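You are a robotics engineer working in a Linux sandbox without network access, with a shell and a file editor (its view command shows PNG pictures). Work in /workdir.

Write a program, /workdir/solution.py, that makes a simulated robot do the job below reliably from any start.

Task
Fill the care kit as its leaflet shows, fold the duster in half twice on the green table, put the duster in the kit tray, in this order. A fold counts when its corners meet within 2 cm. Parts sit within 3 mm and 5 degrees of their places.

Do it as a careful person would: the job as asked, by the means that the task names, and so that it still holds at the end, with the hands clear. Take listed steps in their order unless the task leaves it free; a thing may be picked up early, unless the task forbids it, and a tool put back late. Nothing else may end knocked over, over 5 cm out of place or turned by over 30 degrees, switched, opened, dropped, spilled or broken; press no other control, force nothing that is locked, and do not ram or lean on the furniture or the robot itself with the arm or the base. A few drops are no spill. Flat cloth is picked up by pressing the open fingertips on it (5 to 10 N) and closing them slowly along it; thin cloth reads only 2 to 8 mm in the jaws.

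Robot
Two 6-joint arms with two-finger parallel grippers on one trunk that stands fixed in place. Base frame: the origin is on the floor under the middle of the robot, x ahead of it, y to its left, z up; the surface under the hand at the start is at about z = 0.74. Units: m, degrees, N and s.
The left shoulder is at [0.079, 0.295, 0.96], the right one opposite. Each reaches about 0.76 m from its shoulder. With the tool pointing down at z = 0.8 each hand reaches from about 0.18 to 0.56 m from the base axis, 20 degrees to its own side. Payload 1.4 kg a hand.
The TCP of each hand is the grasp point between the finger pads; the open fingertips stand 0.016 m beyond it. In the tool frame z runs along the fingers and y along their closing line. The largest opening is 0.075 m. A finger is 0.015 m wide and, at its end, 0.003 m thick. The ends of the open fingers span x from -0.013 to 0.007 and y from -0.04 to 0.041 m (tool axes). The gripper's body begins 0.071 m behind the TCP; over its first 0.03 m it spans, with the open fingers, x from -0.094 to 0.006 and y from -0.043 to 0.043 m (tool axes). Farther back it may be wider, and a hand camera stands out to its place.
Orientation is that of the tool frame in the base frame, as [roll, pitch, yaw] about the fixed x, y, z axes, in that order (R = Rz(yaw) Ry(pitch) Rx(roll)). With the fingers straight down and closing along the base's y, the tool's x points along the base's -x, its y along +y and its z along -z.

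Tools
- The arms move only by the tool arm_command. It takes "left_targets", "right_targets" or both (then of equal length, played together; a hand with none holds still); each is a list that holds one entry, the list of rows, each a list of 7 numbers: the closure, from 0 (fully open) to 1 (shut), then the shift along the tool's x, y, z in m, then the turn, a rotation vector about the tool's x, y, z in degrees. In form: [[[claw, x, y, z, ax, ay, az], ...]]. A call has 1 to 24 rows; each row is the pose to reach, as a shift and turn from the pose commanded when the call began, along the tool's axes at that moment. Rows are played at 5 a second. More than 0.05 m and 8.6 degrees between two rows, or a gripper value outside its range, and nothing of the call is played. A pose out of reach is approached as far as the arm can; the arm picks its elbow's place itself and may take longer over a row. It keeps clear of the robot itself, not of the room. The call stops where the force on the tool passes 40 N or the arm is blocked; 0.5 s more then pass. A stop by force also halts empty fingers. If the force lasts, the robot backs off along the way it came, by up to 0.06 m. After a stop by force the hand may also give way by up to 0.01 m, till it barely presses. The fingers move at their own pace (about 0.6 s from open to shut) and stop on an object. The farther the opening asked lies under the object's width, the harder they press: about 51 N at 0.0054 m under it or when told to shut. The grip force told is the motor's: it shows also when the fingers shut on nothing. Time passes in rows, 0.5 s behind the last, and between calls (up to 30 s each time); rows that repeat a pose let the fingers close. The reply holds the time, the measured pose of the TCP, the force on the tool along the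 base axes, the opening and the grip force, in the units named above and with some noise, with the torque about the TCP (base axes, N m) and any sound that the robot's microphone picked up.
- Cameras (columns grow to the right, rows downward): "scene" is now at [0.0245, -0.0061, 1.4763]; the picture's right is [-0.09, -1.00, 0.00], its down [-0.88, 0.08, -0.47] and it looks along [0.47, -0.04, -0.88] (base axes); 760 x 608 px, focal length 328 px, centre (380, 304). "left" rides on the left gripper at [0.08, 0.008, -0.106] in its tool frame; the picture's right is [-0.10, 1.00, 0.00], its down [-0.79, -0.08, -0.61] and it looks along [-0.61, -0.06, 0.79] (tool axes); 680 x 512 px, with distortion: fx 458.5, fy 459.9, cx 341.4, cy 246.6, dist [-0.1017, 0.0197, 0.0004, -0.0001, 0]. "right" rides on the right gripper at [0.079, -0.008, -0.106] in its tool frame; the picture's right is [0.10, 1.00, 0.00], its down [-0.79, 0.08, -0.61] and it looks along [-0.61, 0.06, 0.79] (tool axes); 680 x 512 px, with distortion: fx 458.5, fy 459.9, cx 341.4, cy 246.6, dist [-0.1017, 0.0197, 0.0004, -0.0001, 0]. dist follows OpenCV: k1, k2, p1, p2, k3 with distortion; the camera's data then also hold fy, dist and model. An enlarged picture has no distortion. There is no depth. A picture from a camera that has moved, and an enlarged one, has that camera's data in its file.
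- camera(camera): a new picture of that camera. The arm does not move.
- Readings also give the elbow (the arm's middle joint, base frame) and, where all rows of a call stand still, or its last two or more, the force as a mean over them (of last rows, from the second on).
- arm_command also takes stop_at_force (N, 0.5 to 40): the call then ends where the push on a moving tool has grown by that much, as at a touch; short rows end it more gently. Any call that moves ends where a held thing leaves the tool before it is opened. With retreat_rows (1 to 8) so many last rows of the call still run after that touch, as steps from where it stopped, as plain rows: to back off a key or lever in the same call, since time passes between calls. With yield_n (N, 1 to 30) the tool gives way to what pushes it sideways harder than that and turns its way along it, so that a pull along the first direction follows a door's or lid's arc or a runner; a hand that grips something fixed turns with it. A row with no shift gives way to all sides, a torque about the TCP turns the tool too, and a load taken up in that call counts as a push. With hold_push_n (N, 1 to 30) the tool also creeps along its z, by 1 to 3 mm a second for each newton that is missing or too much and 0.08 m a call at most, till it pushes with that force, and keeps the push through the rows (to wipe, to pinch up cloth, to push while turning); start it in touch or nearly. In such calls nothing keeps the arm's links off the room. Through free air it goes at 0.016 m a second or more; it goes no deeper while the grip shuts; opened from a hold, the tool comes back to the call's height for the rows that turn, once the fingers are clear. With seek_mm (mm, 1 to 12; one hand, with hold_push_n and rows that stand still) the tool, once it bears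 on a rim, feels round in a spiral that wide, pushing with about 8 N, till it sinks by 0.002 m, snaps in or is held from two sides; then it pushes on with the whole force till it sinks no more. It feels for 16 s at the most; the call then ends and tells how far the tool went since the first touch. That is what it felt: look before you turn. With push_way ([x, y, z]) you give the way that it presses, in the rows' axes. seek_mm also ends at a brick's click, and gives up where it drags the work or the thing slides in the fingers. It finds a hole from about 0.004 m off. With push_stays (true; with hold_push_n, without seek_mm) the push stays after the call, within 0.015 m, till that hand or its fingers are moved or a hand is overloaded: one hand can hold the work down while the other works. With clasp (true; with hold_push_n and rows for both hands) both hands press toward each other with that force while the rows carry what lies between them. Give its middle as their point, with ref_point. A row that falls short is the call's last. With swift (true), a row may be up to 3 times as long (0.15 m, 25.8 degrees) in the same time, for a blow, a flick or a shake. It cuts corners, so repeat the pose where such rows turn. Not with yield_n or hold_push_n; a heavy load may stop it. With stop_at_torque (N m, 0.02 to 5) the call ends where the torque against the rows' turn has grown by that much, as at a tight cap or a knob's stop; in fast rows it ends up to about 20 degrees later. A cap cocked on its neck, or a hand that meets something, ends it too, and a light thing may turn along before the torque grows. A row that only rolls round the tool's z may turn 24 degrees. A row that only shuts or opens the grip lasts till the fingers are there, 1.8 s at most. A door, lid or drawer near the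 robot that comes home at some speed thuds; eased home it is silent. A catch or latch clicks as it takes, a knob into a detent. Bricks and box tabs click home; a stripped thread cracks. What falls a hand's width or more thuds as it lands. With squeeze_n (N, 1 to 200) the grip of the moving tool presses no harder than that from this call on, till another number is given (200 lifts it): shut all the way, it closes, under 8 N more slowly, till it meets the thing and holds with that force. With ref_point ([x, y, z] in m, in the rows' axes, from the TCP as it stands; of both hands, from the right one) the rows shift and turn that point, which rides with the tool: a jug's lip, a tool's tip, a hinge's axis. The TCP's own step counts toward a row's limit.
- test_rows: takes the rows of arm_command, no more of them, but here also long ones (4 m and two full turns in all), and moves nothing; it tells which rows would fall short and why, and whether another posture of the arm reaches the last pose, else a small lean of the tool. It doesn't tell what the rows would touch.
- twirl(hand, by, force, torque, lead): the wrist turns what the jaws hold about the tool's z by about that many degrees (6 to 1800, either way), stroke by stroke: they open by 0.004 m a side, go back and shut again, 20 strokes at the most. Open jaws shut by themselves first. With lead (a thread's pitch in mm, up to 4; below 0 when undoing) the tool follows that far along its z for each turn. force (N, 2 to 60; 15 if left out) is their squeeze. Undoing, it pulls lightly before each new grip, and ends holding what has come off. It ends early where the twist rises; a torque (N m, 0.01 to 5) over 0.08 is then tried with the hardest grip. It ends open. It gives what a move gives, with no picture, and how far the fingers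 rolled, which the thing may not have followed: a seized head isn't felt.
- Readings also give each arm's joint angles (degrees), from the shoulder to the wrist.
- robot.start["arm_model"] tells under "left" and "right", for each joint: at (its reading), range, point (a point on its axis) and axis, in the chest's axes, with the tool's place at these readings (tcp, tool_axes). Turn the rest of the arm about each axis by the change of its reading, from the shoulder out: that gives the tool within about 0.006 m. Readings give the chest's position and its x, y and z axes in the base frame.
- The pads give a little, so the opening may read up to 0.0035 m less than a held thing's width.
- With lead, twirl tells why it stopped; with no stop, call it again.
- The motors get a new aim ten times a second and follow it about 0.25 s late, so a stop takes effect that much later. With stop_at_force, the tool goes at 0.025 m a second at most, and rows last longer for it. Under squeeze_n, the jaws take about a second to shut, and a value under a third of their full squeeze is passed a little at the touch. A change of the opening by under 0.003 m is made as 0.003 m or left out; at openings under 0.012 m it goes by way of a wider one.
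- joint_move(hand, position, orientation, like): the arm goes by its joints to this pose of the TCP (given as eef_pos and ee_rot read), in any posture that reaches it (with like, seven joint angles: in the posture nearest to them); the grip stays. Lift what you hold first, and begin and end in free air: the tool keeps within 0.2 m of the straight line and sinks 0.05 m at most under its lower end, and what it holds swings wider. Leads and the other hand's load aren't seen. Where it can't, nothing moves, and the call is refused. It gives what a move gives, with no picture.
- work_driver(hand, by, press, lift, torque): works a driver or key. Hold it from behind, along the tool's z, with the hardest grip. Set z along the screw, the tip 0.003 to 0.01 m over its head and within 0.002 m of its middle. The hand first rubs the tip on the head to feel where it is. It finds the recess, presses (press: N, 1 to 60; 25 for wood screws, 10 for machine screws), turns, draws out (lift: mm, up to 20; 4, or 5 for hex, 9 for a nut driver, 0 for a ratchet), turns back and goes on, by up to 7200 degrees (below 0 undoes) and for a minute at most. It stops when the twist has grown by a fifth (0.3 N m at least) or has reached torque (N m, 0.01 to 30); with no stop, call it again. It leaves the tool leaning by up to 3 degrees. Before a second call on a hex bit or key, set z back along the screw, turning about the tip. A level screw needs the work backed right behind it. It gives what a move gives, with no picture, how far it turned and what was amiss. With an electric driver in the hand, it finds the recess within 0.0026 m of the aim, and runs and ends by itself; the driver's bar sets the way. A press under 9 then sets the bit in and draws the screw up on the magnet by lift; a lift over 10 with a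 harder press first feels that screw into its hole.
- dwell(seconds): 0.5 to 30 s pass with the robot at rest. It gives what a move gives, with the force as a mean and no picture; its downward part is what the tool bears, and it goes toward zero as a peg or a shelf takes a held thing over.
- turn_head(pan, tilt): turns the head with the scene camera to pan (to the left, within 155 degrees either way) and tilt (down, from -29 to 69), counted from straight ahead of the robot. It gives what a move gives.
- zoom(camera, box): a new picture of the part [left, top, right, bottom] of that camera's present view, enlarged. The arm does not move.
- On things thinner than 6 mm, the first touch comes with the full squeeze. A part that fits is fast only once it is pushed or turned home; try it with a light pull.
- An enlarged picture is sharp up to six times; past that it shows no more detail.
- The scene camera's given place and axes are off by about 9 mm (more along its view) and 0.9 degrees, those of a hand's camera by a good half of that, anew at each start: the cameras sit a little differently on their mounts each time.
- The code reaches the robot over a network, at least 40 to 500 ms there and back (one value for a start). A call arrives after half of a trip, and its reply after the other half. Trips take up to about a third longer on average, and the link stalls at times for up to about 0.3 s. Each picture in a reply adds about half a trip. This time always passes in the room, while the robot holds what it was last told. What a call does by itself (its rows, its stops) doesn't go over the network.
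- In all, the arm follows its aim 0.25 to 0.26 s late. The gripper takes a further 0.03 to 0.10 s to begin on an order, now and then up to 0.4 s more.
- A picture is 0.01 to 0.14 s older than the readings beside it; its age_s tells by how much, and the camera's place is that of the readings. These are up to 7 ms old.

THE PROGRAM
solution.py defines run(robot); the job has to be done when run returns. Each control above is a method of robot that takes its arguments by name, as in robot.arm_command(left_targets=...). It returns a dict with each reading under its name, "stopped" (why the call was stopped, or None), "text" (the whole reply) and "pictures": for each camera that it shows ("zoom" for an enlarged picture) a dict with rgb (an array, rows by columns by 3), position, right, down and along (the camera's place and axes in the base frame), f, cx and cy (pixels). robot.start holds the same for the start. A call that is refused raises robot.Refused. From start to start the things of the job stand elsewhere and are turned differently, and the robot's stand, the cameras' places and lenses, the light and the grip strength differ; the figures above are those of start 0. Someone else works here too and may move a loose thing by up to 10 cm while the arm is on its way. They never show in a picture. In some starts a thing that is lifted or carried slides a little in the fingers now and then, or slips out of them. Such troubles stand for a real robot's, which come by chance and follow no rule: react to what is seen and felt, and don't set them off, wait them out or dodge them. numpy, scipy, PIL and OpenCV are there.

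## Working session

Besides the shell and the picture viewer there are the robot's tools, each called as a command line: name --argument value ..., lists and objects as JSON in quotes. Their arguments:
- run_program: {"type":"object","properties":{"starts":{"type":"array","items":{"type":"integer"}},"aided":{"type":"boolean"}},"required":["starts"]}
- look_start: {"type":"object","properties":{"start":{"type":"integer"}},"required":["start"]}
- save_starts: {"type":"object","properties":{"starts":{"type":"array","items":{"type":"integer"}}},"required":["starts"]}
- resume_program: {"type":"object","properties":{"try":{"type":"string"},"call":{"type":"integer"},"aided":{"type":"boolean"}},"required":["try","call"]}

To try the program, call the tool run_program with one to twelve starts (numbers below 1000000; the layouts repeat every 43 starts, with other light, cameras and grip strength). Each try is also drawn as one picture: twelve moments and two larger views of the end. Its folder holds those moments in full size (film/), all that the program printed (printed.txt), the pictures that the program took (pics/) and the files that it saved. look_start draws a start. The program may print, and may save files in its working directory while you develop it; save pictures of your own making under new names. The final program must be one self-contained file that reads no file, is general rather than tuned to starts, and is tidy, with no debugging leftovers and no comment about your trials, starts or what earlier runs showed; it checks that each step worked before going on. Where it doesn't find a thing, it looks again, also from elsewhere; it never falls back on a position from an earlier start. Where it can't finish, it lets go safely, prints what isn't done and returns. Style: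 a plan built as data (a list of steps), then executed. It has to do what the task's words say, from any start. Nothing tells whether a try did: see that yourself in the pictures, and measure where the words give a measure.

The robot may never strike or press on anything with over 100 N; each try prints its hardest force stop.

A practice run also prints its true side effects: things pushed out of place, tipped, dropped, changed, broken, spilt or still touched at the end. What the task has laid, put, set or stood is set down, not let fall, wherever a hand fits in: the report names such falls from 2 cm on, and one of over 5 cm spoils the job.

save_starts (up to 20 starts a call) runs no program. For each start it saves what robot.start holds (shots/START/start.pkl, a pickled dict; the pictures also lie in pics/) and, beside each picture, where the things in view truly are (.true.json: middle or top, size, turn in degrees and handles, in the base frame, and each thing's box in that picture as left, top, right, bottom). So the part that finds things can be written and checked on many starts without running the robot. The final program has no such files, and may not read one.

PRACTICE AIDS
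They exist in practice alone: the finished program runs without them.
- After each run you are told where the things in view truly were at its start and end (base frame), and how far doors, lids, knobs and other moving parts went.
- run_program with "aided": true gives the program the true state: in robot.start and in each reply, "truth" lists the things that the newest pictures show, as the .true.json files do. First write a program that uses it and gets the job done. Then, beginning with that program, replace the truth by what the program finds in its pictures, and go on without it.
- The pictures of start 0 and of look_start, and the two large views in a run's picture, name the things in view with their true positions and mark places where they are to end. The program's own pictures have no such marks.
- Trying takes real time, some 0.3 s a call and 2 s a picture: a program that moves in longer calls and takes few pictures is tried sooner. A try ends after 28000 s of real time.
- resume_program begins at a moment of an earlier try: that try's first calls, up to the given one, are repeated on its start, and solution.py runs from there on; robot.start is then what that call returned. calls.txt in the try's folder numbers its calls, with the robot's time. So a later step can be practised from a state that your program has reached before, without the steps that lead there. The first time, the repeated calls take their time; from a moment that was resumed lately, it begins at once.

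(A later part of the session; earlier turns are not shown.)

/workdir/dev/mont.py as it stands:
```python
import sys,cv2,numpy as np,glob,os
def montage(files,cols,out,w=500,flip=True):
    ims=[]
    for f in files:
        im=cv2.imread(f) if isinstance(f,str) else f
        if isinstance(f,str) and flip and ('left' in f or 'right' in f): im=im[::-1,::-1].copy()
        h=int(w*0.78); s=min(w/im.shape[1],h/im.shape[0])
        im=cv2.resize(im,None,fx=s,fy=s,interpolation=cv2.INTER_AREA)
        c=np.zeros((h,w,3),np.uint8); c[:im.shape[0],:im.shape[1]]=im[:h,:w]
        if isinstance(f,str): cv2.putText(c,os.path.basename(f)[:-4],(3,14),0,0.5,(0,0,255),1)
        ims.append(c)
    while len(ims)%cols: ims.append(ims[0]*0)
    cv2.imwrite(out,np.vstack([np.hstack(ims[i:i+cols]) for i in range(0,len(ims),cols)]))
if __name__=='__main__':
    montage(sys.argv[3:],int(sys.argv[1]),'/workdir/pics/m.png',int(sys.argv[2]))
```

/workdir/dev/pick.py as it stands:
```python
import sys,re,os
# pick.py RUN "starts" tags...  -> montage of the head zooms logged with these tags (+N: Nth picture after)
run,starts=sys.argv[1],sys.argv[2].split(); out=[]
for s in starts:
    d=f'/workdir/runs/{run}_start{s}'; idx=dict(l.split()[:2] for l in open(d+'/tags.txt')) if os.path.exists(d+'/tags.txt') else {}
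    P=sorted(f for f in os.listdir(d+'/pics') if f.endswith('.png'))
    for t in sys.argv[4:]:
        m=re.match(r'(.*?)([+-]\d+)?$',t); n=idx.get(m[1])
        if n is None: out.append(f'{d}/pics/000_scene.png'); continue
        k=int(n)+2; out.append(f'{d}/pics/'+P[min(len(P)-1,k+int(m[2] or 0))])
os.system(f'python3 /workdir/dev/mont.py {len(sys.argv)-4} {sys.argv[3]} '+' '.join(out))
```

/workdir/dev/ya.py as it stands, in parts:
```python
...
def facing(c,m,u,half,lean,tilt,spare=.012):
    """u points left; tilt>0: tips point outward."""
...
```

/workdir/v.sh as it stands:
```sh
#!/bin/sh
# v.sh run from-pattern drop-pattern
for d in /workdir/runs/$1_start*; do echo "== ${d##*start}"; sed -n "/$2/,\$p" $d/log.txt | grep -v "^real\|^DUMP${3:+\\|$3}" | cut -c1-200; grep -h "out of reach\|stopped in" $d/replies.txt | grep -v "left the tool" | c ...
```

run_program --starts '[0,8,10,14,28,29]' --aided true

```text
start 0: the program ran to its end; ended at 158 s after 76 calls; force stops 0; side effects: none; picture: runs/053_start0/film.png
truly, at the start (base frame, m): polish tin middle [0.356, 0.335, 0.755], turned 120.0 degrees; oil bottle middle [0.445, 0.283, 0.779], turned 68.0 degrees; buffing brush middle [0.637, 0.288, 0.759], turned 42.0 degrees; filler stick middle [0.701, 0.227, 0.765], turned -64.0 degrees; filler stick middle [0.264, 0.264, 0.765], turned -78.0 degrees; duster middle [0.423, 0.032, 0.74], its own corners [[0.253, 0.196, 0.741], [0.262, -0.128, 0.741], [0.585, -0.125, 0.741], [0.576, 0.198, 0.741]], 100% lying open; green table top [0.535, -0.02, 0.74], turned -90.0 degrees; kit tray top [0.389, -0.286, 0.745], turned -90.0 degrees; kit tray middle [0.43, -0.286, 0.753], turned -90.0 degrees
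truly, at the end (base frame, m): polish tin middle [0.356, 0.335, 0.755], turned 120.0 degrees; oil bottle middle [0.445, 0.283, 0.779], turned 68.0 degrees; buffing brush middle [0.637, 0.288, 0.759], turned 42.0 degrees; filler stick middle [0.701, 0.227, 0.765], turned -64.0 degrees; filler stick middle [0.264, 0.264, 0.765], turned -78.0 degrees; duster middle [0.43, -0.04, 0.75], its own corners [[0.454, -0.112, 0.741], [0.529, -0.141, 0.742], [0.496, 0.104, 0.742], [0.453, 0.062, 0.741]], 39% lying open; green table top [0.535, -0.02, 0.74], turned -90.0 degrees; kit tray top [0.389, -0.286, 0.745], turned -90.0 degrees

start 8: the program ran to its end; ended at 163 s after 77 calls; force stops 0; side effects: none; picture: runs/053_start8/film.png
truly, at the start (base frame, m): polish tin middle [0.301, 0.248, 0.755], turned 179.0 degrees; oil bottle middle [0.621, 0.328, 0.779], turned 78.0 degrees; buffing brush middle [0.386, 0.275, 0.759], turned 40.0 degrees; filler stick middle [0.478, 0.333, 0.765], turned -32.0 degrees; filler stick middle [0.456, 0.285, 0.765], turned -167.0 degrees; duster middle [0.434, 0.024, 0.74], its own corners [[0.269, 0.193, 0.741], [0.268, -0.131, 0.741], [0.591, -0.137, 0.741], [0.592, 0.186, 0.741]], 100% lying open; green table top [0.535, -0.02, 0.74], turned -90.0 degrees; kit tray top [0.389, -0.286, 0.745], turned -90.0 degrees; kit tray middle [0.43, -0.286, 0.753], turned -90.0 degrees
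truly, at the end (base frame, m): polish tin middle [0.301, 0.248, 0.755], turned 179.0 degrees; oil bottle middle [0.621, 0.328, 0.779], turned 78.0 degrees; buffing brush middle [0.386, 0.275, 0.759], turned 40.0 degrees; filler stick middle [0.478, 0.333, 0.765], turned -32.0 degrees; filler stick middle [0.456, 0.285, 0.765], turned -167.0 degrees; duster middle [0.443, -0.026, 0.749], its own corners [[0.54, -0.139, 0.741], [0.558, -0.114, 0.746], [0.516, 0.098, 0.743], [0.469, 0.087, 0.741]], 35% lying open; green table top [0.535, -0.02, 0.74], turned -90.0 degrees; kit tray top [0.389, -0.286, 0.745], turned -90.0 degrees

start 10: the program ran to its end; ended at 127 s after 75 calls; force stops 0; side effects: none; picture: runs/053_start10/film.png
truly, at the start (base frame, m): polish tin middle [0.428, 0.342, 0.755], turned -80.0 degrees; oil bottle middle [0.648, 0.422, 0.779], turned -50.0 degrees; buffing brush middle [0.514, 0.308, 0.759], turned -131.0 degrees; filler stick middle [0.561, 0.388, 0.765], turned 73.0 degrees; filler stick middle [0.338, 0.396, 0.765], turned 82.0 degrees; duster middle [0.489, 0.084, 0.74], its own corners [[0.312, 0.242, 0.741], [0.333, -0.081, 0.741], [0.655, -0.067, 0.741], [0.635, 0.256, 0.741]], 100% lying open; green table top [0.585, 0.03, 0.74], turned -90.0 degrees; kit tray top [0.439, -0.236, 0.745], turned -90.0 degrees; kit tray middle [0.48, -0.236, 0.753], turned -90.0 degrees
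truly, at the end (base frame, m): polish tin middle [0.428, 0.342, 0.755], turned -80.0 degrees; oil bottle middle [0.648, 0.422, 0.779], turned -50.0 degrees; buffing brush middle [0.514, 0.308, 0.759], turned -131.0 degrees; filler stick middle [0.561, 0.388, 0.765], turned 73.0 degrees; filler stick middle [0.338, 0.396, 0.765], turned 82.0 degrees; duster middle [0.464, 0.06, 0.742], its own corners [[0.302, 0.134, 0.741], [0.615, 0.132, 0.741], [0.62, 0.136, 0.742], [0.311, 0.145, 0.741]], 54% lying open; green table top [0.585, 0.03, 0.74], turned -90.0 degrees; kit tray top [0.439, -0.236, 0.745], turned -90.0 degrees

start 14: the program ran to its end; ended at 132 s after 73 calls; force stops 0; side effects: none; picture: runs/053_start14/film.png
truly, at the start (base frame, m): polish tin middle [0.423, 0.418, 0.755], turned 28.0 degrees; oil bottle middle [0.679, 0.383, 0.779], turned -144.0 degrees; buffing brush middle [0.544, 0.39, 0.759], turned 39.0 degrees; filler stick middle [0.738, 0.304, 0.765], turned 170.0 degrees; filler stick middle [0.523, 0.318, 0.765], turned 159.0 degrees; duster middle [0.537, 0.109, 0.74], its own corners [[0.358, 0.264, 0.741], [0.383, -0.058, 0.741], [0.705, -0.04, 0.741], [0.68, 0.282, 0.741]], 100% lying open; green table top [0.635, 0.03, 0.74], turned -90.0 degrees; kit tray top [0.489, -0.236, 0.745], turned -90.0 degrees; kit tray middle [0.53, -0.236, 0.753], turned -90.0 degrees
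truly, at the end (base frame, m): polish tin middle [0.423, 0.418, 0.755], turned 28.0 degrees; oil bottle middle [0.679, 0.383, 0.779], turned -144.0 degrees; buffing brush middle [0.544, 0.39, 0.759], turned 39.0 degrees; filler stick middle [0.738, 0.304, 0.765], turned 170.0 degrees; filler stick middle [0.523, 0.318, 0.765], turned 159.0 degrees; duster middle [0.512, 0.062, 0.743], its own corners [[0.355, 0.135, 0.741], [0.67, 0.118, 0.741], [0.631, 0.153, 0.741], [0.384, 0.156, 0.741]], 52% lying open; green table top [0.635, 0.03, 0.74], turned -90.0 degrees; kit tray top [0.489, -0.236, 0.745], turned -90.0 degrees

start 28: the program ran to its end; ended at 147 s after 71 calls; force stops 0; side effects: none; picture: runs/053_start28/film.png
truly, at the start (base frame, m): polish tin middle [0.632, 0.287, 0.755], turned 166.0 degrees; oil bottle middle [0.336, 0.251, 0.779], turned -75.0 degrees; buffing brush middle [0.282, 0.401, 0.759], turned -177.0 degrees; filler stick middle [0.551, 0.331, 0.765], turned 133.0 degrees; filler stick middle [0.334, 0.373, 0.765], turned -18.0 degrees; duster middle [0.435, 0.049, 0.74], its own corners [[0.238, 0.181, 0.741], [0.303, -0.136, 0.741], [0.621, -0.077, 0.741], [0.556, 0.239, 0.741]], 100% lying open; green table top [0.535, -0.02, 0.74], turned -90.0 degrees; kit tray top [0.389, -0.286, 0.745], turned -90.0 degrees; kit tray middle [0.43, -0.286, 0.753], turned -90.0 degrees
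truly, at the end (base frame, m): polish tin middle [0.632, 0.287, 0.755], turned 166.0 degrees; oil bottle middle [0.336, 0.251, 0.779], turned -75.0 degrees; buffing brush middle [0.282, 0.401, 0.759], turned -177.0 degrees; filler stick middle [0.551, 0.331, 0.765], turned 133.0 degrees; filler stick middle [0.334, 0.373, 0.765], turned -18.0 degrees; duster middle [0.433, 0.051, 0.75], its own corners [[0.304, 0.136, 0.741], [0.567, 0.082, 0.741], [0.477, 0.146, 0.741], [0.416, 0.121, 0.742]], 33% lying open; green table top [0.535, -0.02, 0.74], turned -90.0 degrees; kit tray top [0.389, -0.286, 0.745], turned -90.0 degrees

start 29: the program ran to its end; ended at 152 s after 75 calls; force stops 0; side effects: none; picture: runs/053_start29/film.png
truly, at the start (base frame, m): polish tin middle [0.556, 0.252, 0.755], turned -106.0 degrees; oil bottle middle [0.402, 0.236, 0.779], turned -160.0 degrees; buffing brush middle [0.468, 0.302, 0.759], turned -52.0 degrees; filler stick middle [0.468, 0.389, 0.765], turned -61.0 degrees; filler stick middle [0.609, 0.331, 0.765], turned 7.0 degrees; duster middle [0.549, 0.019, 0.74], its own corners [[0.373, 0.178, 0.741], [0.391, -0.145, 0.741], [0.714, -0.133, 0.741], [0.696, 0.189, 0.741]], 100% lying open; green table top [0.635, -0.02, 0.74], turned -90.0 degrees; kit tray top [0.489, -0.286, 0.745], turned -90.0 degrees; kit tray middle [0.53, -0.286, 0.753], turned -90.0 degrees
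truly, at the end (base frame, m): polish tin middle [0.556, 0.252, 0.755], turned -106.0 degrees; oil bottle middle [0.402, 0.236, 0.779], turned -160.0 degrees; buffing brush middle [0.468, 0.302, 0.759], turned -52.0 degrees; filler stick middle [0.468, 0.389, 0.765], turned -61.0 degrees; filler stick middle [0.609, 0.331, 0.765], turned 7.0 degrees; duster middle [0.447, 0.024, 0.747], its own corners [[0.466, 0.107, 0.741], [0.515, 0.095, 0.741], [0.545, 0.103, 0.741], [0.446, 0.099, 0.741]], 30% lying open; green table top [0.635, -0.02, 0.74], turned -90.0 degrees; kit tray top [0.489, -0.286, 0.745], turned -90.0 degrees
```

```bash
cd /workdir && ./v.sh 053 spun; python3 dev/pick.py 053 "0 8 10 14 28 29" 300 jaws jawsr up1 _hang1 _laid1 _END
```

```text
== 0
spun None GAPS [3,-4] [4,1] angle -3
VAR {'how': 'a'}
 shut ['[-2,-3,0]'] [9.5] [(2.2, 16)] calls 2 None
  left [[-2,1],[-4,8],[-7,11],[0,5]] lean 0
  tube -70.1 -64.5
 nip ['[1,0,4]'] ['[1,1,-1]'] ['[6,6,-2]'] [(1.5, 51)] None
  both [[-3,-14],[-3,2],[-6,4],[1,-10]]
  half 52.9 skew -7.6
  hang [[-66,-148,-179],[-12,-104,-179],[7,57,-88],[-35,-4,-138]]
  laid1 top 44 S 219.5 [[-35,-75],[52,-101],[5,114],[-22,62]]
  hang [[-42,-161,-186],[2,-146,-186],[3,56,-91],[-23,-8,-134]]
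  laid2 top 46 S 234.8 [[-28,-90,-1],[50,-112,3],[10,119,0],[-32,83,-1]]
  END top 42 S 247.2 [[-27,-91],[48,-118],[11,126],[-31,83]]
== 10
spun None GAPS [2,-4] [4,2] angle -2
VAR {'how': 'b', 'force': 9}
 shut ['[-5,-1,-1]'] [10.4] [(2.2, 11)] calls 2 None
  left [[-1,2],[-11,19],[-11,22],[3,11]] lean 0
  tube -67.7 -60.6
 shut ['[-6,-4,59]'] [41.4] [(0.0, 41)] calls 2 None
  both [[-1,2],[-11,19],[-11,22],[3,11]]
  half 62.0 skew 1.4
  hang [[-161,18,0],[150,19,0],[154,24,1],[-150,26,1]]
  laid1 top 32 S 316.0 [[-160,-4],[151,-4],[156,1],[-146,7]]
  hang [[-162,18,-15],[149,18,-15],[154,23,-14],[-148,29,-15]]
  laid2 top 36 S 315.0 [[-160,-4],[151,-4],[154,1],[-145,8]]
  END top 16 S 318.0 [[-160,-4],[153,-4],[158,0],[-151,7]]
right hand out of reach, approached as far as the arm can: row 16 (row 16: the arm would meet the other arm; short by 0.024 m and 
right hand out of reach, approached as far as the arm can: row 1 (row 1: the arm would meet the other arm; short by 0.012 m and 0.
right hand out of reach, approached as far as the arm can: row 1 (row 1: the arm would meet the other arm; short by 0.009 m and 0.
== 14
spun None GAPS [1,-4] [4,1] angle -3
VAR {'how': 'b', 'w': 0.046}
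 shut ['[-1,-2,-1]'] [8.4] [(1.9, 27)] calls 2 None
  left [[0,3],[-3,5],[-5,9],[7,11]] lean 4
  tube -68.4 -63.6
 shut ['[-10,-1,78]'] [40.9] [(9.7, 0)] calls 2 None
  both [[0,3],[-3,5],[-5,9],[7,11]]
  half 60.1 skew 9.1
  hang [[-158,24,-20],[157,7,-20],[155,18,-19],[-146,30,-19]]
  laid1 top 73 S 315.5 [[-158,-5],[157,-22],[127,9],[-126,17]]
  hang [[-150,24,-54],[165,6,-54],[124,41,-54],[-120,46,-54]]
  laid2 top 73 S 315.5 [[-155,-6],[160,-23],[119,12],[-125,16]]
  END top 26 S 315.5 [[-155,-5],[160,-23],[121,12],[-126,16]]
right hand out of reach, approached as far as the arm can: row 16 (row 16: the arm would meet the other arm; short by 0.02 m and 0
right hand out of reach, approached as far as the arm can: row 1 (row 1: the arm would meet the other arm; short by 0.012 m and 0.
right hand out of reach, approached as far as the arm can: row 1 (row 1: the arm would meet the other arm; short by 0.008 m and 0.
== 28
spun None GAPS [5,-5] [4,2] angle -3
VAR {'how': 'c', 'force': 12}
 shut ['[-3,-5,1]'] [9.4] [(2.2, 20)] calls 2 stopped in row 17 (left hand): the held thing left
  left [[0,0],[-7,12],[-8,13],[3,7]] lean 0
  tube -68.6 -63.4
  scooped 0.0 None
  both [[-1,0],[-7,11],[-8,13],[3,7]]
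  half 53.8 skew 4.2
  hang [[-224,76,-180],[32,17,-180],[28,73,-78],[15,-20,-115]]
  laid1 top 48 S 269.3 [[-135,8],[129,-45],[1,34],[6,3]]
  hang [[-213,67,-186],[44,23,-186],[9,64,-85],[3,38,-119]]
  laid2 top 40 S 268.5 [[-139,15],[124,-39],[34,25],[-18,-1]]
  END top 41 S 268.5 [[-137,15],[126,-39],[36,25],[-25,0]]
== 29
spun None GAPS [4,-3] [5,-2] angle -2
VAR {'how': 'c', 'w': 0.046, 'force': 9}
 shut ['[6,-7,-2]'] [10.4] [(3.4, 16)] calls 2 None
  left [[11,16],[-9,7],[-5,7],[21,20]] lean 16
  tube -70.5 -62.3
  scooped 1.6 None
  both [[11,16],[-9,5],[-5,5],[20,19]]
  half 50.7 skew 12.8
  hang [[-60,24,-132],[2,43,-86],[8,49,-86],[-60,25,-117]]
  laid1 top 34 S 114.5 [[-35,7],[40,-1],[48,24],[-53,-29]]
  hang [[-27,36,-130],[3,26,-74],[6,51,-85],[-29,24,-119]]
  laid2 top 32 S 99.1 [[-27,5,3],[23,-6,-1],[52,3,-1],[-47,-3,-1]]
  END top 28 S 99.1 [[-27,6],[22,-6],[52,3],[-47,-3]]
== 8
spun None GAPS [3,-5] [3,1] angle -4
VAR {'how': 'a', 'w': 0.046, 'force': 9}
 shut ['[0,-1,0]'] [9.0] [(1.8, 58)] calls 3 None
  left [[3,6],[-3,6],[-6,13],[4,13]] lean 0
  tube -70.4 -64.4
 nip ['[-1,-1,2]'] ['[0,-1,0]'] ['[2,3,0]'] [(1.8, 58)] None
  both [[0,-8],[-2,-6],[-5,0],[4,-2]]
  half 54.5 skew -1.9
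  hang [[-38,-175,-178],[22,-88,-178],[19,56,-89],[-13,0,-146]]
  laid1 top 50 S 233.9 [[11,-122,-2],[42,-88,5],[-18,110,-2],[-36,99,-2]]
  hang [[46,-189,-186],[48,-111,-186],[26,65,-88],[-15,2,-144]]
  laid2 top 46 S 235.0 [[18,-121,-4],[37,-92,6],[-3,109,0],[-52,104,-4]]
  END top 39 S 238.2 [[19,-122,-2],[37,-97,3],[-4,115,0],[-51,104,-2]]
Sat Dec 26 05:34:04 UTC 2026
```

View /workdir/pics/m.png

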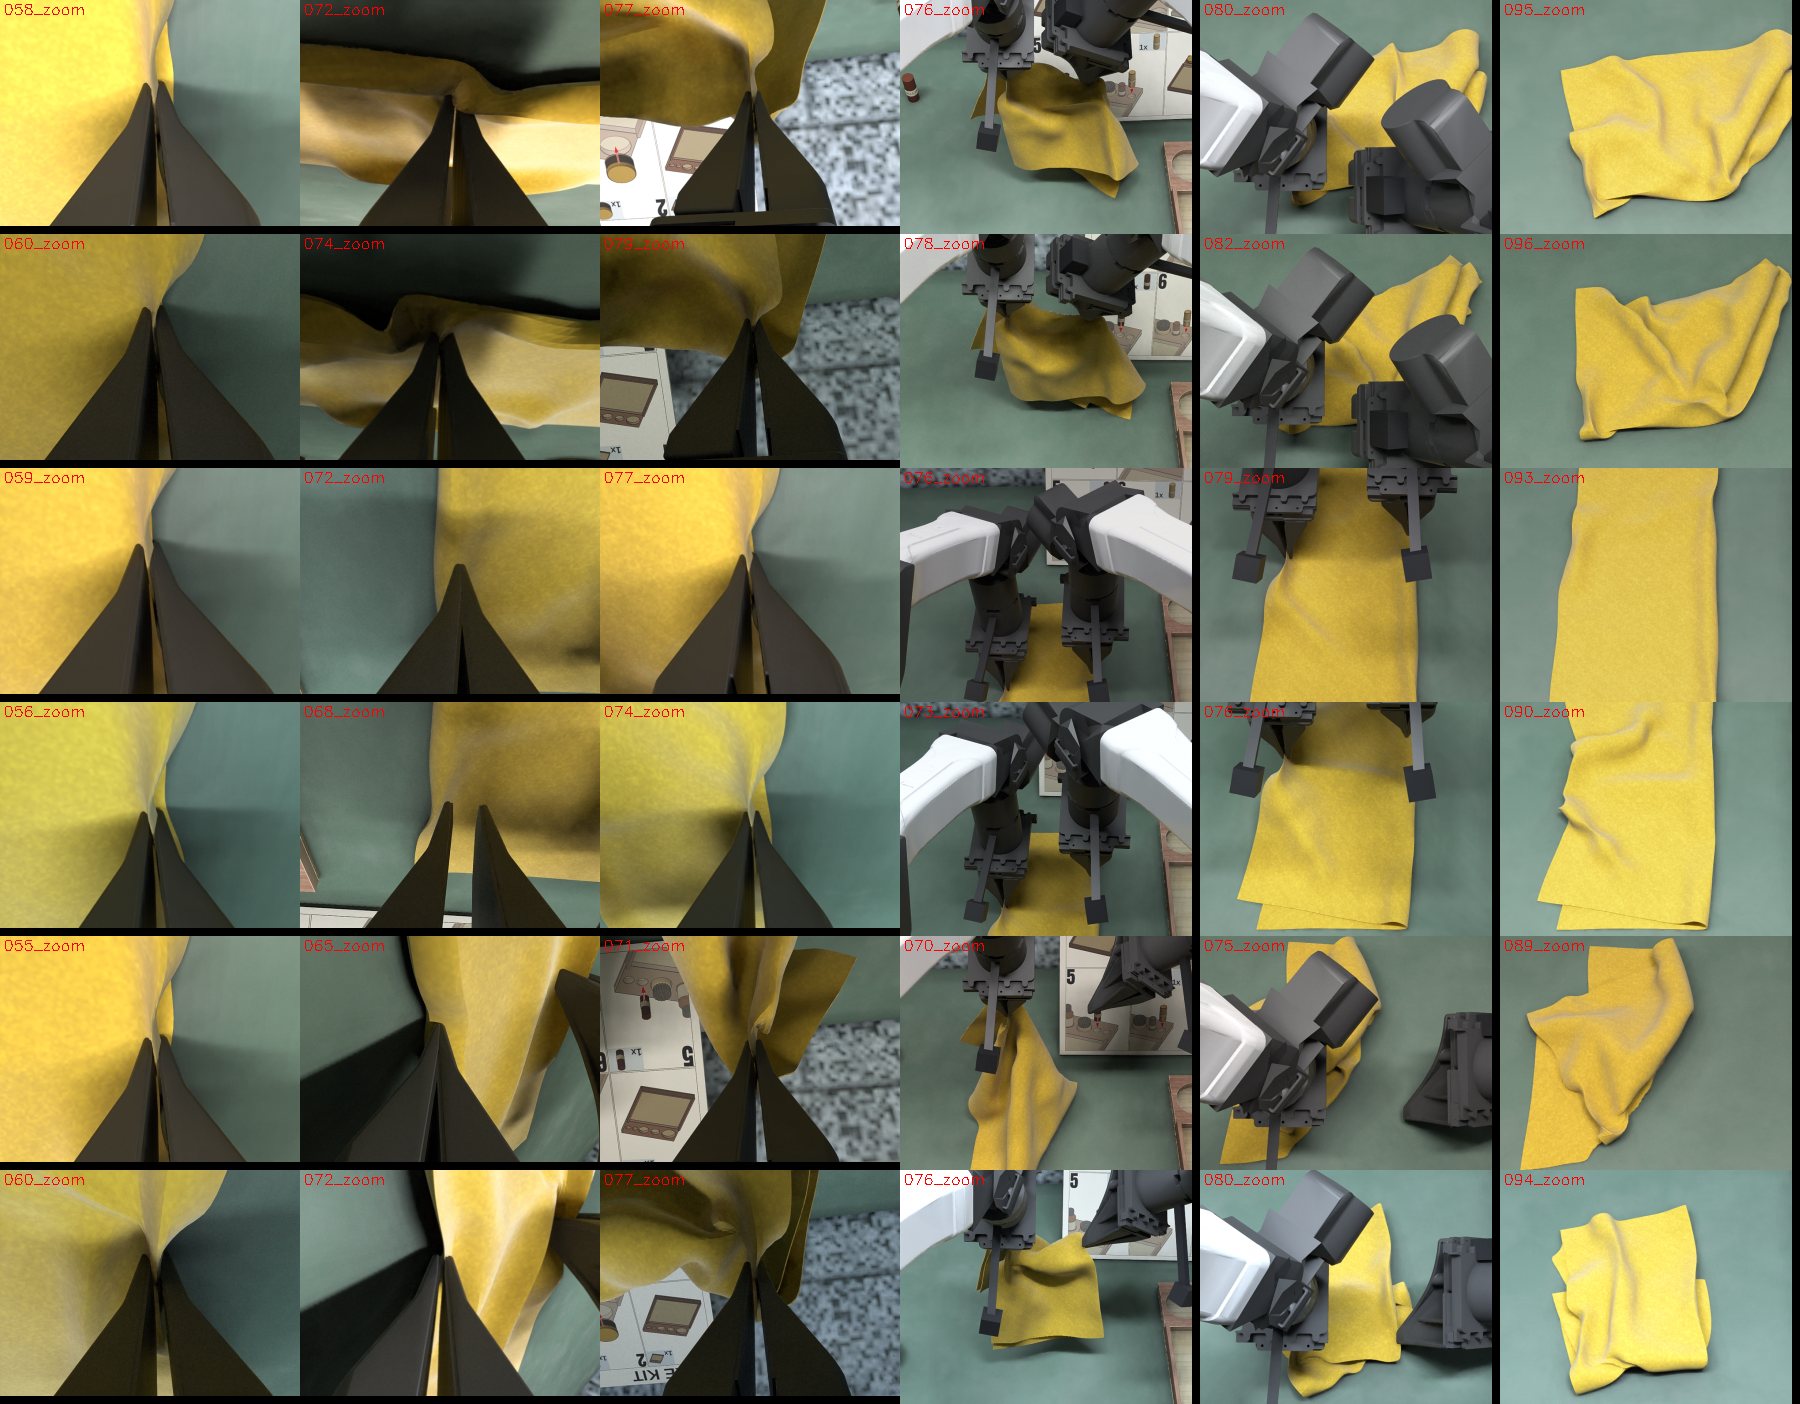

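```bash
cd /workdir
for r in 036 037 038 039 040 041 042 044; do for d in runs/${r}_*; do echo "== $d $(grep -h '^VAR\|^JOB' $d/log.txt | cut -c1-120)"; grep -h "gath\|laid\|open SP\|END\|flipped\|rough\|  z \|far moved.*z" $d/log.txt | grep -v "^laid\|^open \[" | cut -c1-150; done; done | head -190
```

```text
== runs/036_start0 VAR {} {}
f1 laid [[470, 199, 1], [466, -125, 1], [467, -125, 2], [467, 188, 2]] top 0.762 open 0.5
 laid [2.8, 11.0] [-1.0, -0.0]
 gath [31.8, -1.1, -3.2, 23.8]
  laid SPREAD 42.9 far T-B [-1.1, 3.0] held T-B [3.1, -7.9] held-far [-34.1, 5.9]
  open SPREAD 36.1 far T-B [-1.1, 4.0] held T-B [29.3, -19.5] held-far [9.9, 3.2]
  END SPREAD 34.7 far T-B [-1.1, 3.0] held T-B [18.1, -7.7] held-far [20.1, 21.8]
== runs/036_start20 VAR {'sweep': 'direct', 'ts': 15, 'zs': 0.008} {'pin': True, 'gap': -0.001}
f1 laid [[466, 179, 1], [467, -145, 1], [468, -148, 2], [464, 171, 2]] top 0.761 open 0.52
 laid [2.0, 8.0] [-1.0, 3.0]
 gath [31.7, -3.9, -5.9, 25.9]
  laid SPREAD 31.8 far T-B [0.0, 5.0] held T-B [1.0, -7.0] held-far [-29.5, 2.1]
  END SPREAD 23.2 far T-B [0.0, 5.0] held T-B [5.0, 7.0] held-far [17.5, -0.1]
== runs/036_start26 VAR {'sweep': 'direct', 'ts': 0} {'reach': 0.035}
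f1 laid [[476, 165, 1], [453, -142, 1], [446, -174, 1], [474, 148, 2]] top 0.765 open 0.49
 laid [1.8, 17.0] [7.7, 32.1]
 gath [24.1, 0.9, 0.0, 17.2]
  laid SPREAD 56.2 far T-B [-10.8, -21.1] held T-B [14.0, -1.8] held-far [-43.6, 13.0]
  END SPREAD 122.5 far T-B [23.2, -18.7] held T-B [3.1, -10.0] held-far [-86.6, 52.6]
== runs/036_start28 VAR {'zs': 0.003, 'ts': -45} {'gap': -0.001, 'theta': 48}
f1 laid [[472, 183, 1], [470, -140, 1], [472, -143, 2], [468, 175, 2]] top 0.763 open 0.53
 laid [4.0, 8.0] [-2.0, 3.0]
 gath [34.3, -2.9, -3.8, 29.4]
  laid SPREAD 32.6 far T-B [3.0, 2.0] held T-B [-1.0, -7.0] held-far [-30.0, 3.5]
  open SPREAD 30.2 far T-B [3.0, 2.0] held T-B [29.0, -6.0] held-far [11.0, -1.0]
  END SPREAD 33.9 far T-B [3.0, 3.0] held T-B [14.0, -8.0] held-far [23.5, 4.5]
== runs/036_start30 VAR {'zs': 0.009} {'pin': True, 'reach': 0.035, 'theta': 48}
f1 laid [[462, 237, 1], [458, -86, 1], [458, -90, 2], [460, 227, 2]] top 0.766 open 0.5
 laid [1.9, 10.0] [-0.0, 4.0]
 gath [35.7, -1.9, -2.8, 28.7]
  laid SPREAD 133.4 far T-B [2.0, 1.0] held T-B [88.6, 69.5] held-far [-68.3, -34.4]
  open SPREAD 133.9 far T-B [3.0, 1.0] held T-B [109.6, 66.7] held-far [-62.3, -27.9]
  END SPREAD 115.0 far T-B [3.0, 0.0] held T-B [111.0, 6.7] held-far [-58.0, 3.6]
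== runs/036_start8 VAR {'ts': 0, 'ws': 0, 'zs': 0.006} {'pin': True}
f1 laid [[467, 182, 1], [467, -142, 1], [468, -143, 2], [464, 173, 2]] top 0.76 open 0.5
 laid [3.0, 9.0] [-1.0, 1.0]
 gath [32.2, -6.0, -7.0, 24.3]
  laid SPREAD 34.7 far T-B [-6.0, 5.0] held T-B [7.0, -6.0] held-far [-26.5, 0.6]
  open SPREAD 36.5 far T-B [-6.0, 5.0] held T-B [26.9, -16.1] held-far [-16.5, -3.4]
  END SPREAD 34.9 far T-B [-7.0, 4.0] held T-B [18.0, -4.1] held-far [21.5, -4.1]
== runs/037_start11 VAR {} {}
 gath [20.3, -11.6, -16.6, 9.3]
  laid SPREAD 50.6 far T-B [6.0, -1.1] held T-B [2.0, 3.0] held-far [-38.9, 14.3]
  END SPREAD 69.4 far T-B [7.0, -3.1] held T-B [24.0, 2.8] held-far [-53.5, -5.6]
== runs/037_start14 VAR {'ws': 0.012} {'force': 7}
 gath [25.2, -6.3, -14.3, 21.8]
  laid SPREAD 344.4 far T-B [73.1, 309.0] held T-B [125.1, 189.0] held-far [-69.0, -51.0]
  END SPREAD 328.1 far T-B [94.1, 301.0] held T-B [132.0, 147.0] held-far [-24.0, -74.0]
== runs/037_start22 VAR {'tilt': -20, 'ts': -20} {'frac': 0.65}
 gath [13.5, 0.0, 0.0, 12.4]
  laid SPREAD 317.1 far T-B [7.0, -1.1] held T-B [3.0, -1.0] held-far [-311.9, 10.7]
  END SPREAD 312.8 far T-B [-1.0, -2.0] held T-B [32.4, 29.6] held-far [-295.0, 42.5]
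== runs/037_start3 VAR {'tilt': 10, 'ts': 20, 'zs': 0.005} {'w': 0.065}
 gath [0.6, 0.1, -0.9, -0.2]
  laid SPREAD 324.1 far T-B [3.0, 2.0] held T-B [1.1, -8.0] held-far [-320.2, 31.7]
  END SPREAD 324.5 far T-B [3.0, 1.0] held T-B [1.0, -7.0] held-far [-320.3, 34.7]
== runs/037_start33 VAR {'again': 0.006} {'w': 0.038}
 gath [19.8, -13.5, -15.6, 16.0]
  laid SPREAD 56.0 far T-B [3.1, 6.0] held T-B [0.9, -8.0] held-far [-52.0, -0.5]
  END SPREAD 28.7 far T-B [6.0, 2.9] held T-B [-8.0, -4.9] held-far [-13.1, -9.9]
== runs/037_start9 VAR {'zs': 0.005} {'w': 0.055}
 gath [0.0, 0.0, 0.0, 0.0]
  laid SPREAD 396.2 far T-B [128.8, 257.6] held T-B [63.9, 171.8] held-far [-284.3, 105.0]
  END SPREAD 403.6 far T-B [117.3, 294.5] held T-B [63.9, 168.8] held-far [-292.8, 105.9]
== runs/038_start0 VAR {} {}
 gath [20.9, -14.0, -21.6, 15.9]
  laid SPREAD 49.7 far T-B [-3.1, 4.9] held T-B [0.3, -15.0] held-far [-39.4, -3.7]
  open SPREAD 82.3 far T-B [-2.1, 5.0] held T-B [13.9, 4.2] held-far [-73.9, -7.8]
  END SPREAD 76.8 far T-B [-4.1, 3.9] held T-B [25.7, 15.4] held-far [-50.4, -34.4]
== runs/038_start10 VAR {} {'w': 0.055}
 gath [16.1, -9.9, -12.9, 13.1]
  laid SPREAD 55.8 far T-B [2.0, 2.0] held T-B [3.0, -1.0] held-far [-52.5, 3.2]
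  open SPREAD 28.8 far T-B [1.0, 1.0] held T-B [5.0, 3.0] held-far [-14.9, -10.1]
  END SPREAD 14.3 far T-B [1.0, 2.0] held T-B [2.0, 1.0] held-far [-0.4, -8.5]
== runs/038_start14 VAR {} {'w': 0.038}
 gath [31.2, -6.6, -9.5, 29.1]
  laid SPREAD 45.2 far T-B [0.0, 0.0] held T-B [2.0, -4.0] held-far [-43.0, 0.0]
  open SPREAD 21.6 far T-B [0.0, 1.0] held T-B [14.0, -12.0] held-far [4.0, -8.5]
  END SPREAD 22.0 far T-B [1.0, 1.0] held T-B [8.0, -14.0] held-far [6.5, -7.5]
== runs/038_start22 VAR {} {'w': 0.065}
 gath [21.3, -6.9, -14.3, 19.1]
  laid SPREAD 57.4 far T-B [-6.8, 13.1] held T-B [8.8, -17.1] held-far [-48.1, -4.4]
  open SPREAD 79.6 far T-B [-4.9, 11.1] held T-B [-10.0, 0.1] held-far [-71.6, -11.6]
  END SPREAD 36.2 far T-B [-0.9, 11.0] held T-B [20.8, -15.3] held-far [11.8, -15.1]
== runs/038_start29 VAR {'direct': True, 'ts': -15, 'zs': 0.006} {'frac': 0.65}
 gath [21.1, -9.9, -14.0, 17.0]
  laid SPREAD 48.5 far T-B [1.0, -1.0] held T-B [0.0, -2.0] held-far [-45.6, 6.0]
  END SPREAD 53.0 far T-B [4.0, 0.0] held T-B [0.0, 0.0] held-far [-48.8, -13.6]
== runs/038_start9 VAR {'direct': True, 'ts': -15, 'zs': 0.006} {'force': 7}
 gath [29.1, -5.3, -6.3, 27.1]
  laid SPREAD 55.6 far T-B [2.0, 0.0] held T-B [2.0, -4.0] held-far [-53.0, -3.7]
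  END SPREAD 31.6 far T-B [2.0, 0.0] held T-B [8.0, 1.1] held-far [-10.7, -21.6]
== runs/039_start0 VAR {} {}
 gath [26.2, -11.2, -13.4, 20.7]
  laid SPREAD 53.6 far T-B [3.0, 0.1] held T-B [2.0, -1.0] held-far [-49.6, 6.7]
  open SPREAD 68.0 far T-B [3.0, 0.1] held T-B [2.1, -7.0] held-far [-60.4, -5.5]
  END SPREAD 40.3 far T-B [3.0, 0.1] held T-B [5.0, -0.9] held-far [-32.0, 1.0]
== runs/039_start10 VAR {'static': 0, 'wo': 0.06} {'w': 0.042}
 gath [24.2, -8.8, -9.8, 22.2]
  laid SPREAD 42.6 far T-B [1.0, 3.0] held T-B [1.0, -5.0] held-far [-40.0, 1.7]
  open SPREAD 33.6 far T-B [1.0, 1.0] held T-B [17.1, -10.9] held-far [-21.9, -10.1]
  END SPREAD 26.0 far T-B [1.0, 2.0] held T-B [7.1, -8.0] held-far [-9.9, -15.1]
== runs/039_start14 VAR {'tilt': 0} {'step': 0.007}
 gath [20.7, -3.4, -10.1, 18.5]
    D=cloth(c,'pinched',M+n*.1,.22); print(' gath',mm((D-C)@n)); M=at_height((got[R]+got[Lf])/2,TABLE_Z); assert min(a.width for a in c.arms)>.001
== runs/039_start22 VAR {'tilt': -15, 'wo': 0.035} {'w': 0.06}
 gath [2.0, 0.0, 0.0, 3.0]
  laid SPREAD 322.1 far T-B [4.0, 2.0] held T-B [4.0, -3.0] held-far [-317.9, 9.3]
  open SPREAD 322.1 far T-B [4.0, 2.0] held T-B [4.0, -3.0] held-far [-317.9, 9.3]
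  END SPREAD 322.1 far T-B [4.0, 2.0] held T-B [4.0, -3.0] held-far [-317.9, 9.3]
== runs/039_start29 VAR {'static': -1, 'wo': 0.03} {'frac': 0.65}
 gath [26.4, -8.3, -9.4, 24.3]
    D=cloth(c,'pinched',M+n*.1,.22); print(' gath',mm((D-C)@n)); M=at_height((got[R]+got[Lf])/2,TABLE_Z); assert min(a.width for a in c.arms)>.001
== runs/039_start9 VAR {'zl': 0.02} {'force': 7}
 gath [24.8, -4.3, -9.6, 24.1]
    D=cloth(c,'pinched',M+n*.1,.22); print(' gath',mm((D-C)@n)); M=at_height((got[R]+got[Lf])/2,TABLE_Z); assert min(a.width for a in c.arms)>.001
== runs/040_start0 VAR {} {}
 gath [20.9, -19.1, -18.0, 15.4]
  laid SPREAD 55.5 far T-B [5.0, 1.1] held T-B [-0.9, -7.0] held-far [-51.1, 7.1]
  open SPREAD 36.9 far T-B [5.0, 0.1] held T-B [1.8, 12.0] held-far [-21.2, -16.4]
  END SPREAD 33.7 far T-B [5.0, 0.1] held T-B [2.2, -10.0] held-far [-11.1, -21.2]
 far moved [37.0, 1.1] z [13.0, 1.0, 1.0, 18.0]
== runs/040_start10 VAR {'static': 0, 'back': 0.012} {'w': 0.04}
 gath [17.2, -12.0, -15.2, 14.4]
  laid SPREAD 46.0 far T-B [2.0, 0.0] held T-B [1.0, -7.0] held-far [-42.5, 5.2]
  open SPREAD 31.0 far T-B [2.0, -2.0] held T-B [5.0, -2.0] held-far [-6.3, -24.0]
  END SPREAD 30.6 far T-B [3.0, -2.0] held T-B [0.0, -4.0] held-far [1.7, -24.0]
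 far moved [16.5, -3.9] z [16.0, 1.0, 1.0, 15.0]
== runs/040_start14 VAR {'force': 12, 'back': 0.035} {'theta': 50}
 gath [26.3, -4.5, -4.4, 25.3]
  laid SPREAD 43.5 far T-B [1.0, 2.0] held T-B [1.0, -5.0] held-far [-41.0, -4.5]
  open SPREAD 33.1 far T-B [1.0, 1.0] held T-B [7.0, 1.0] held-far [-17.0, -19.0]
  END SPREAD 20.8 far T-B [3.0, -0.0] held T-B [2.0, -6.0] held-far [-11.5, -10.0]
 far moved [18.5, -1.5] z [13.0, 1.0, 2.0, 13.0]
== runs/040_start22 VAR {'tilt': -35} {'extra': 0.03}
 gath [-2.4, -1.0, -12.6, 17.2]
  laid SPREAD 126.8 far T-B [-6.8, 18.1] held T-B [88.4, 30.9] held-far [-75.8, -21.1]
  open SPREAD 38.3 far T-B [-4.8, 15.1] held T-B [19.9, -6.2] held-far [-25.6, -6.2]
  END SPREAD 29.1 far T-B [-2.8, 13.0] held T-B [13.9, -5.2] held-far [-20.6, -6.8]
 far moved [48.5, -2.1] z [3.0, 1.0, 1.0, 12.0]
== runs/040_start29 VAR {'static': 0.6} {'frac': 0.65, 'reach': 0.03}
 gath [28.5, -5.3, -7.1, 18.3]
  laid SPREAD 52.9 far T-B [14.2, -13.8] held T-B [1.0, -3.0] held-far [-38.6, 6.0]
  open SPREAD 28.8 far T-B [14.2, -13.8] held T-B [0.9, 9.0] held-far [-6.3, -15.6]
  END SPREAD 17.8 far T-B [14.1, -10.8] held T-B [4.0, -2.0] held-far [-7.9, -6.6]
 far moved [20.5, 2.7] z [3.0, 1.0, 2.0, 3.0]
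== runs/040_start9 VAR {'wo': 0.06} {'frac': 0.6}
 gath [1.9, -4.9, -9.4, 12.5]
  laid SPREAD 247.3 far T-B [6.0, -3.9] held T-B [169.4, 128.1] held-far [-121.6, -69.5]
  open SPREAD 252.4 far T-B [6.0, -3.9] held T-B [190.6, 116.4] held-far [-117.1, -75.5]
  END SPREAD 256.1 far T-B [5.0, -3.9] held T-B [205.5, 123.6] held-far [-116.1, -69.0]
 far moved [10.0, -3.4] z [1.0, 1.0, 1.0, 5.0]
== runs/041_start0 VAR {} {}
 gath [28.6, -3.3, -4.2, 24.6]
_laid [[442, 78, 12], [485, 71, 1], [488, 72, 2], [445, 73, 18]] top 0.768 open 0.27
  laid SPREAD 47.6 far T-B [3.0, 1.1] held T-B [3.1, -4.9] held-far [-43.1, 4.3]
      far moved [6.0, -1.4] z [12.0, 18.0]
      far moved [6.9, 6.1] z [10.0, 16.0]
      far moved [6.9, 6.1] z [21.0, 18.0]
  END SPREAD 51.9 far T-B [3.0, 2.1] held T-B [16.2, -8.7] held-far [-34.8, 15.9]
== runs/041_start10 VAR {'pinned': False} {'extra': 0.03}
 gath [29.4, -6.0, -7.0, 24.3]
_laid [[429, 110, 13], [469, 105, 1], [471, 107, 2], [431, 106, 16]] top 0.772 open 0.27
  laid SPREAD 43.5 far T-B [2.0, 2.0] held T-B [2.0, -4.0] held-far [-40.0, 1.7]
      far moved [1.0, 0.0] z [13.0, 16.0]
      far moved [1.0, 4.0] z [11.0, 14.0]
      far moved [1.0, 4.0] z [15.0, 16.0]
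  END SPREAD 48.0 far T-B [2.0, 2.0] held T-B [18.0, -0.9] held-far [-33.1, 17.3]
== runs/041_start14 VAR {'first': 'L'} {'theta': 50}
 gath [27.4, -8.0, -11.0, 23.4]
_laid [[475, 96, 13], [519, 94, 1], [521, 94, 2], [475, 93, 14]] top 0.767 open 0.27
  laid SPREAD 47.5 far T-B [2.0, -0.0] held T-B [-0.0, -3.0] held-far [-45.0, 0.5]
      far moved [7.0, 4.0] z [13.0, 14.0]
      far moved [7.0, 1.5] z [23.0, 26.0]
      far moved [7.0, 2.0] z [13.0, 24.0]
  END SPREAD 35.0 far T-B [2.0, -0.0] held T-B [8.0, 9.0] held-far [-17.0, -17.5]
== runs/041_start28 VAR {'tilt': -10} {'extra': 0}
 gath [5.0, 0.0, 0.0, 5.1]
_laid [[259, 84, 1], [577, 64, 1], [582, 66, 2], [264, 78, 2]] top 0.756 open 0.52
  laid SPREAD 323.5 far T-B [5.0, 2.0] held T-B [5.0, -6.0] held-far [-318.0, 16.5]
      far moved [0.0, 0.0] z [1.0, 2.0]
      far moved [0.0, 0.0] z [1.0, 2.0]
      far moved [0.0, 0.0] z [1.0, 2.0]
  END SPREAD 323.5 far T-B [5.0, 2.0] held T-B [5.0, -6.0] held-far [-318.0, 16.5]
== runs/041_start29 VAR {'pinned': False, 'zl': 0.008, 'wr': 0.03} {'reach': 0.032}
 gath [30.5, -5.8, -7.8, 26.4]
_laid [[493, 82, 12], [532, 77, 1], [532, 80, 2], [494, 80, 18]] top 0.77 open 0.27
  laid SPREAD 41.7 far T-B [-0.0, 3.0] held T-B [1.0, -2.0] held-far [-38.5, 2.0]
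      far moved [0.5, 1.5] z [12.0, 18.0]
      far moved [0.5, 1.5] z [10.0, 16.0]
```

```bash
cd /workdir && grep -n "def arch" -A12 dev/yf.py dev/ye.py | cut -c1-250 | head -40; for r in 045 046; do for d in runs/${r}_*; do echo "== $d $(grep -h '^VAR\|^JOB' $d/log.txt | cut -c1-120)"; grep -h "arch\|gath" $d/log.txt | cut -c1-150; done; done; cat runs/046_start0/tags.txt | tr '\n' ' '
```

```text
dev/ye.py:16:def arch(c,P,w0,w1,force):
dev/ye.py-17-    arms=list(P); c.grip(arms,w0)
dev/ye.py-18-    for a,p in P.items(): c.travel(a,p.shifted(-p.axes[:,2]*.04),height=.84)
dev/ye.py-19-    low={a:p.shifted(UP*.008) for a,p in P.items()}
dev/ye.py-20-    c.move({a:[p] for a,p in low.items()},step=.01); c.settle(low)
dev/ye.py-21-    ws=[w0]*7+np.repeat(np.linspace(w0,w1,9)[1:],2).tolist()+[w1]
dev/ye.py-22-    c.play({a:[(a.reading,x) for x in ws] for a in arms},limp=True,hold_push_n=force,push_way=down(c,arms))
dev/ye.py-23-    print(' arch',[mm(a.pose.outward(TIP)-p.outward(TIP)) for a,p in P.items()],c.stopped and c.stopped[:60])
dev/ye.py-24-def insert(c,arms,Q,u,by,tag):
dev/ye.py-25-    O={a:Q[a].shifted(u*a.side*by) for a in arms}
dev/ye.py-26-    c.move({a:[O[a].shifted(UP*.035),O[a].shifted(UP*.003)] for a in arms},step=.02,limp=True); c.settle(O,tries=2)
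dev/ye.py-27-    for a in arms: peek(c,a,tag+'m'+a.name[0],(130,60,550,376))
dev/ye.py-28-    c.move({a:[Q[a],Q[a]] for a in arms},step=.006,limp=True); print(' in',[mm(a.pose.at-Q[a].at) for a in arms],c.stopped and c.stopped[:50])
== runs/045_start0 VAR {}
 arch [[1.7, -2.5, 1.1], [1.1, 2.0, -1.9]] None
_arched [[289, 88, 1], [583, 71, 1], [587, 71, 2], [296, 83, 2]] top 0.764 open 0.48
 gath B0 B1 T2 T3 [15.2, 13.4, 13.4, 14.2] sideways [-1.7, 3.9, 3.9, -1.8]
 gath [12.3, 13.4, 13.4, 12.1] sideways [-3.0, 3.9, 3.9, -1.0]
== runs/045_start10 VAR {'both': False}
 arch [[0.4, -4.5, -0.7]] None
_arched [[313, 138, 1], [602, 117, 1], [608, 118, 2], [318, 134, 2]] top 0.759 open 0.49
 gath B0 B1 T2 T3 [16.3, 14.7, 14.7, 17.3] sideways [12.1, 10.1, 10.1, 12.1]
 gath [14.3, 14.7, 15.7, 19.3] sideways [10.9, 11.1, 11.0, 12.3]
== runs/045_start14 VAR {'shift': 0.016}
 arch [[2.0, -1.9, -1.4], [1.3, 1.6, -3.1]] None
_arched [[346, 121, 1], [639, 105, 1], [644, 104, 1], [351, 118, 2]] top 0.767 open 0.47
 gath B0 B1 T2 T3 [13.1, 13.2, 13.2, 15.0] sideways [-1.2, 2.2, 2.2, -0.1]
 gath [13.1, 13.0, 12.0, 16.0] sideways [-1.2, -0.8, -0.7, -0.1]
== runs/045_start28 VAR {'depth': 0.035}
 arch [[0.7, -2.9, 0.9], [1.0, 2.5, -0.6]] None
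_arched [[287, 82, 1], [581, 67, 1], [585, 69, 2], [292, 78, 2]] top 0.764 open 0.48
 gath B0 B1 T2 T3 [14.1, 13.2, 13.2, 14.1] sideways [-1.2, 3.3, 3.3, -1.2]
 gath [14.1, 16.3, 17.2, 19.0] sideways [-1.2, 4.1, 3.0, 1.1]
== runs/045_start29 VAR {'both': False, 'shift': 0, 'theta': 85}
 arch [[1.5, -4.7, -1.9]] None
_arched [[364, 98, 1], [652, 78, 1], [657, 79, 1], [368, 94, 2]] top 0.762 open 0.5
 gath B0 B1 T2 T3 [19.3, 13.5, 13.6, 20.3] sideways [11.2, 7.2, 9.2, 11.3]
 gath [13.4, 10.5, 9.7, 15.3] sideways [10.9, 8.4, 11.4, 11.0]
== runs/045_start8 VAR {'theta': 60, 'stroke': 0.034}
 arch [[1.2, -2.5, 1.0], [2.3, 4.2, -1.0]] None
_arched [[294, 87, 1], [582, 65, 1], [586, 65, 2], [299, 83, 2]] top 0.767 open 0.45
 gath B0 B1 T2 T3 [18.0, 14.2, 15.2, 20.0] sideways [0.2, 2.0, 2.0, 0.4]
 gath [16.0, 14.2, 13.2, 20.0] sideways [0.1, 2.0, 2.1, 1.4]
== runs/046_start0 VAR {}
 arch [[1.8, -3.0, 1.2], [1.5, 3.5, -2.0]] None
 gath B0 B1 T2 T3 [16.1, 13.2, 12.1, 16.0] top 26
 gath [15.9, 15.3, 14.2, 15.9] [0.0025, 0.002]
== runs/046_start10 VAR {'shift': 0.014, 'order': '21'}
 arch [[2.5, -2.6, -0.6], [1.3, 3.2, -0.9]] None
 gath B0 B1 T2 T3 [14.9, 13.1, 13.0, 15.9] top 28
 gath [9.9, 8.1, 7.0, 10.9] [0.0019, 0.0019]
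== runs/046_start14 VAR {'shift': 0.008, 'depth': 0.015, 'order': '21'}
 arch [[3.2, -4.1, -1.1], [2.0, 4.5, -3.2]] None
 gath B0 B1 T2 T3 [15.0, 10.0, 11.0, 17.0] top 22
 gath [12.0, 3.0, 4.0, 19.9] [0.0024, 0.0016]
== runs/046_start28 VAR {'iron': False}
 arch [[1.1, -3.3, 0.6], [1.3, 2.7, -0.8]] None
 gath B0 B1 T2 T3 [14.0, 12.1, 11.0, 15.0] top 25
 gath [10.9, 13.4, 10.4, 16.7] [0.0025, 0.0016]
== runs/046_start29 VAR {'iron': False, 'shift': 0.014, 'order': '21'}
 arch [[2.0, -4.4, -1.9], [2.0, 4.1, -2.2]] None
 gath B0 B1 T2 T3 [16.0, 12.1, 12.2, 18.0] top 26
 gath [14.0, 15.2, 15.3, 16.0] [0.0341, 0.0343]
== runs/046_start8 VAR {'shift': 0, 'rho': 30}
 arch [[2.7, -2.0, 1.0], [1.1, 2.4, -0.8]] None
 gath B0 B1 T2 T3 [16.0, 12.0, 9.0, 15.0] top 26
 gath [11.9, 9.1, 5.1, 16.8] [0.0018, 0.0018]
start 3 fold1 4 turned 7 _iron0 10 _iron1 11 _iron2 12 ironed 15 _arched 16 aml 17 amr 18 ail 19 air 20 _in 21 held 22 _hang 23 hangl 24 _laid 25 _END 26 _c10 29 _c11 30 _after1 31 _c20 34 _c21 35 _c22 36 _after2 37 
```

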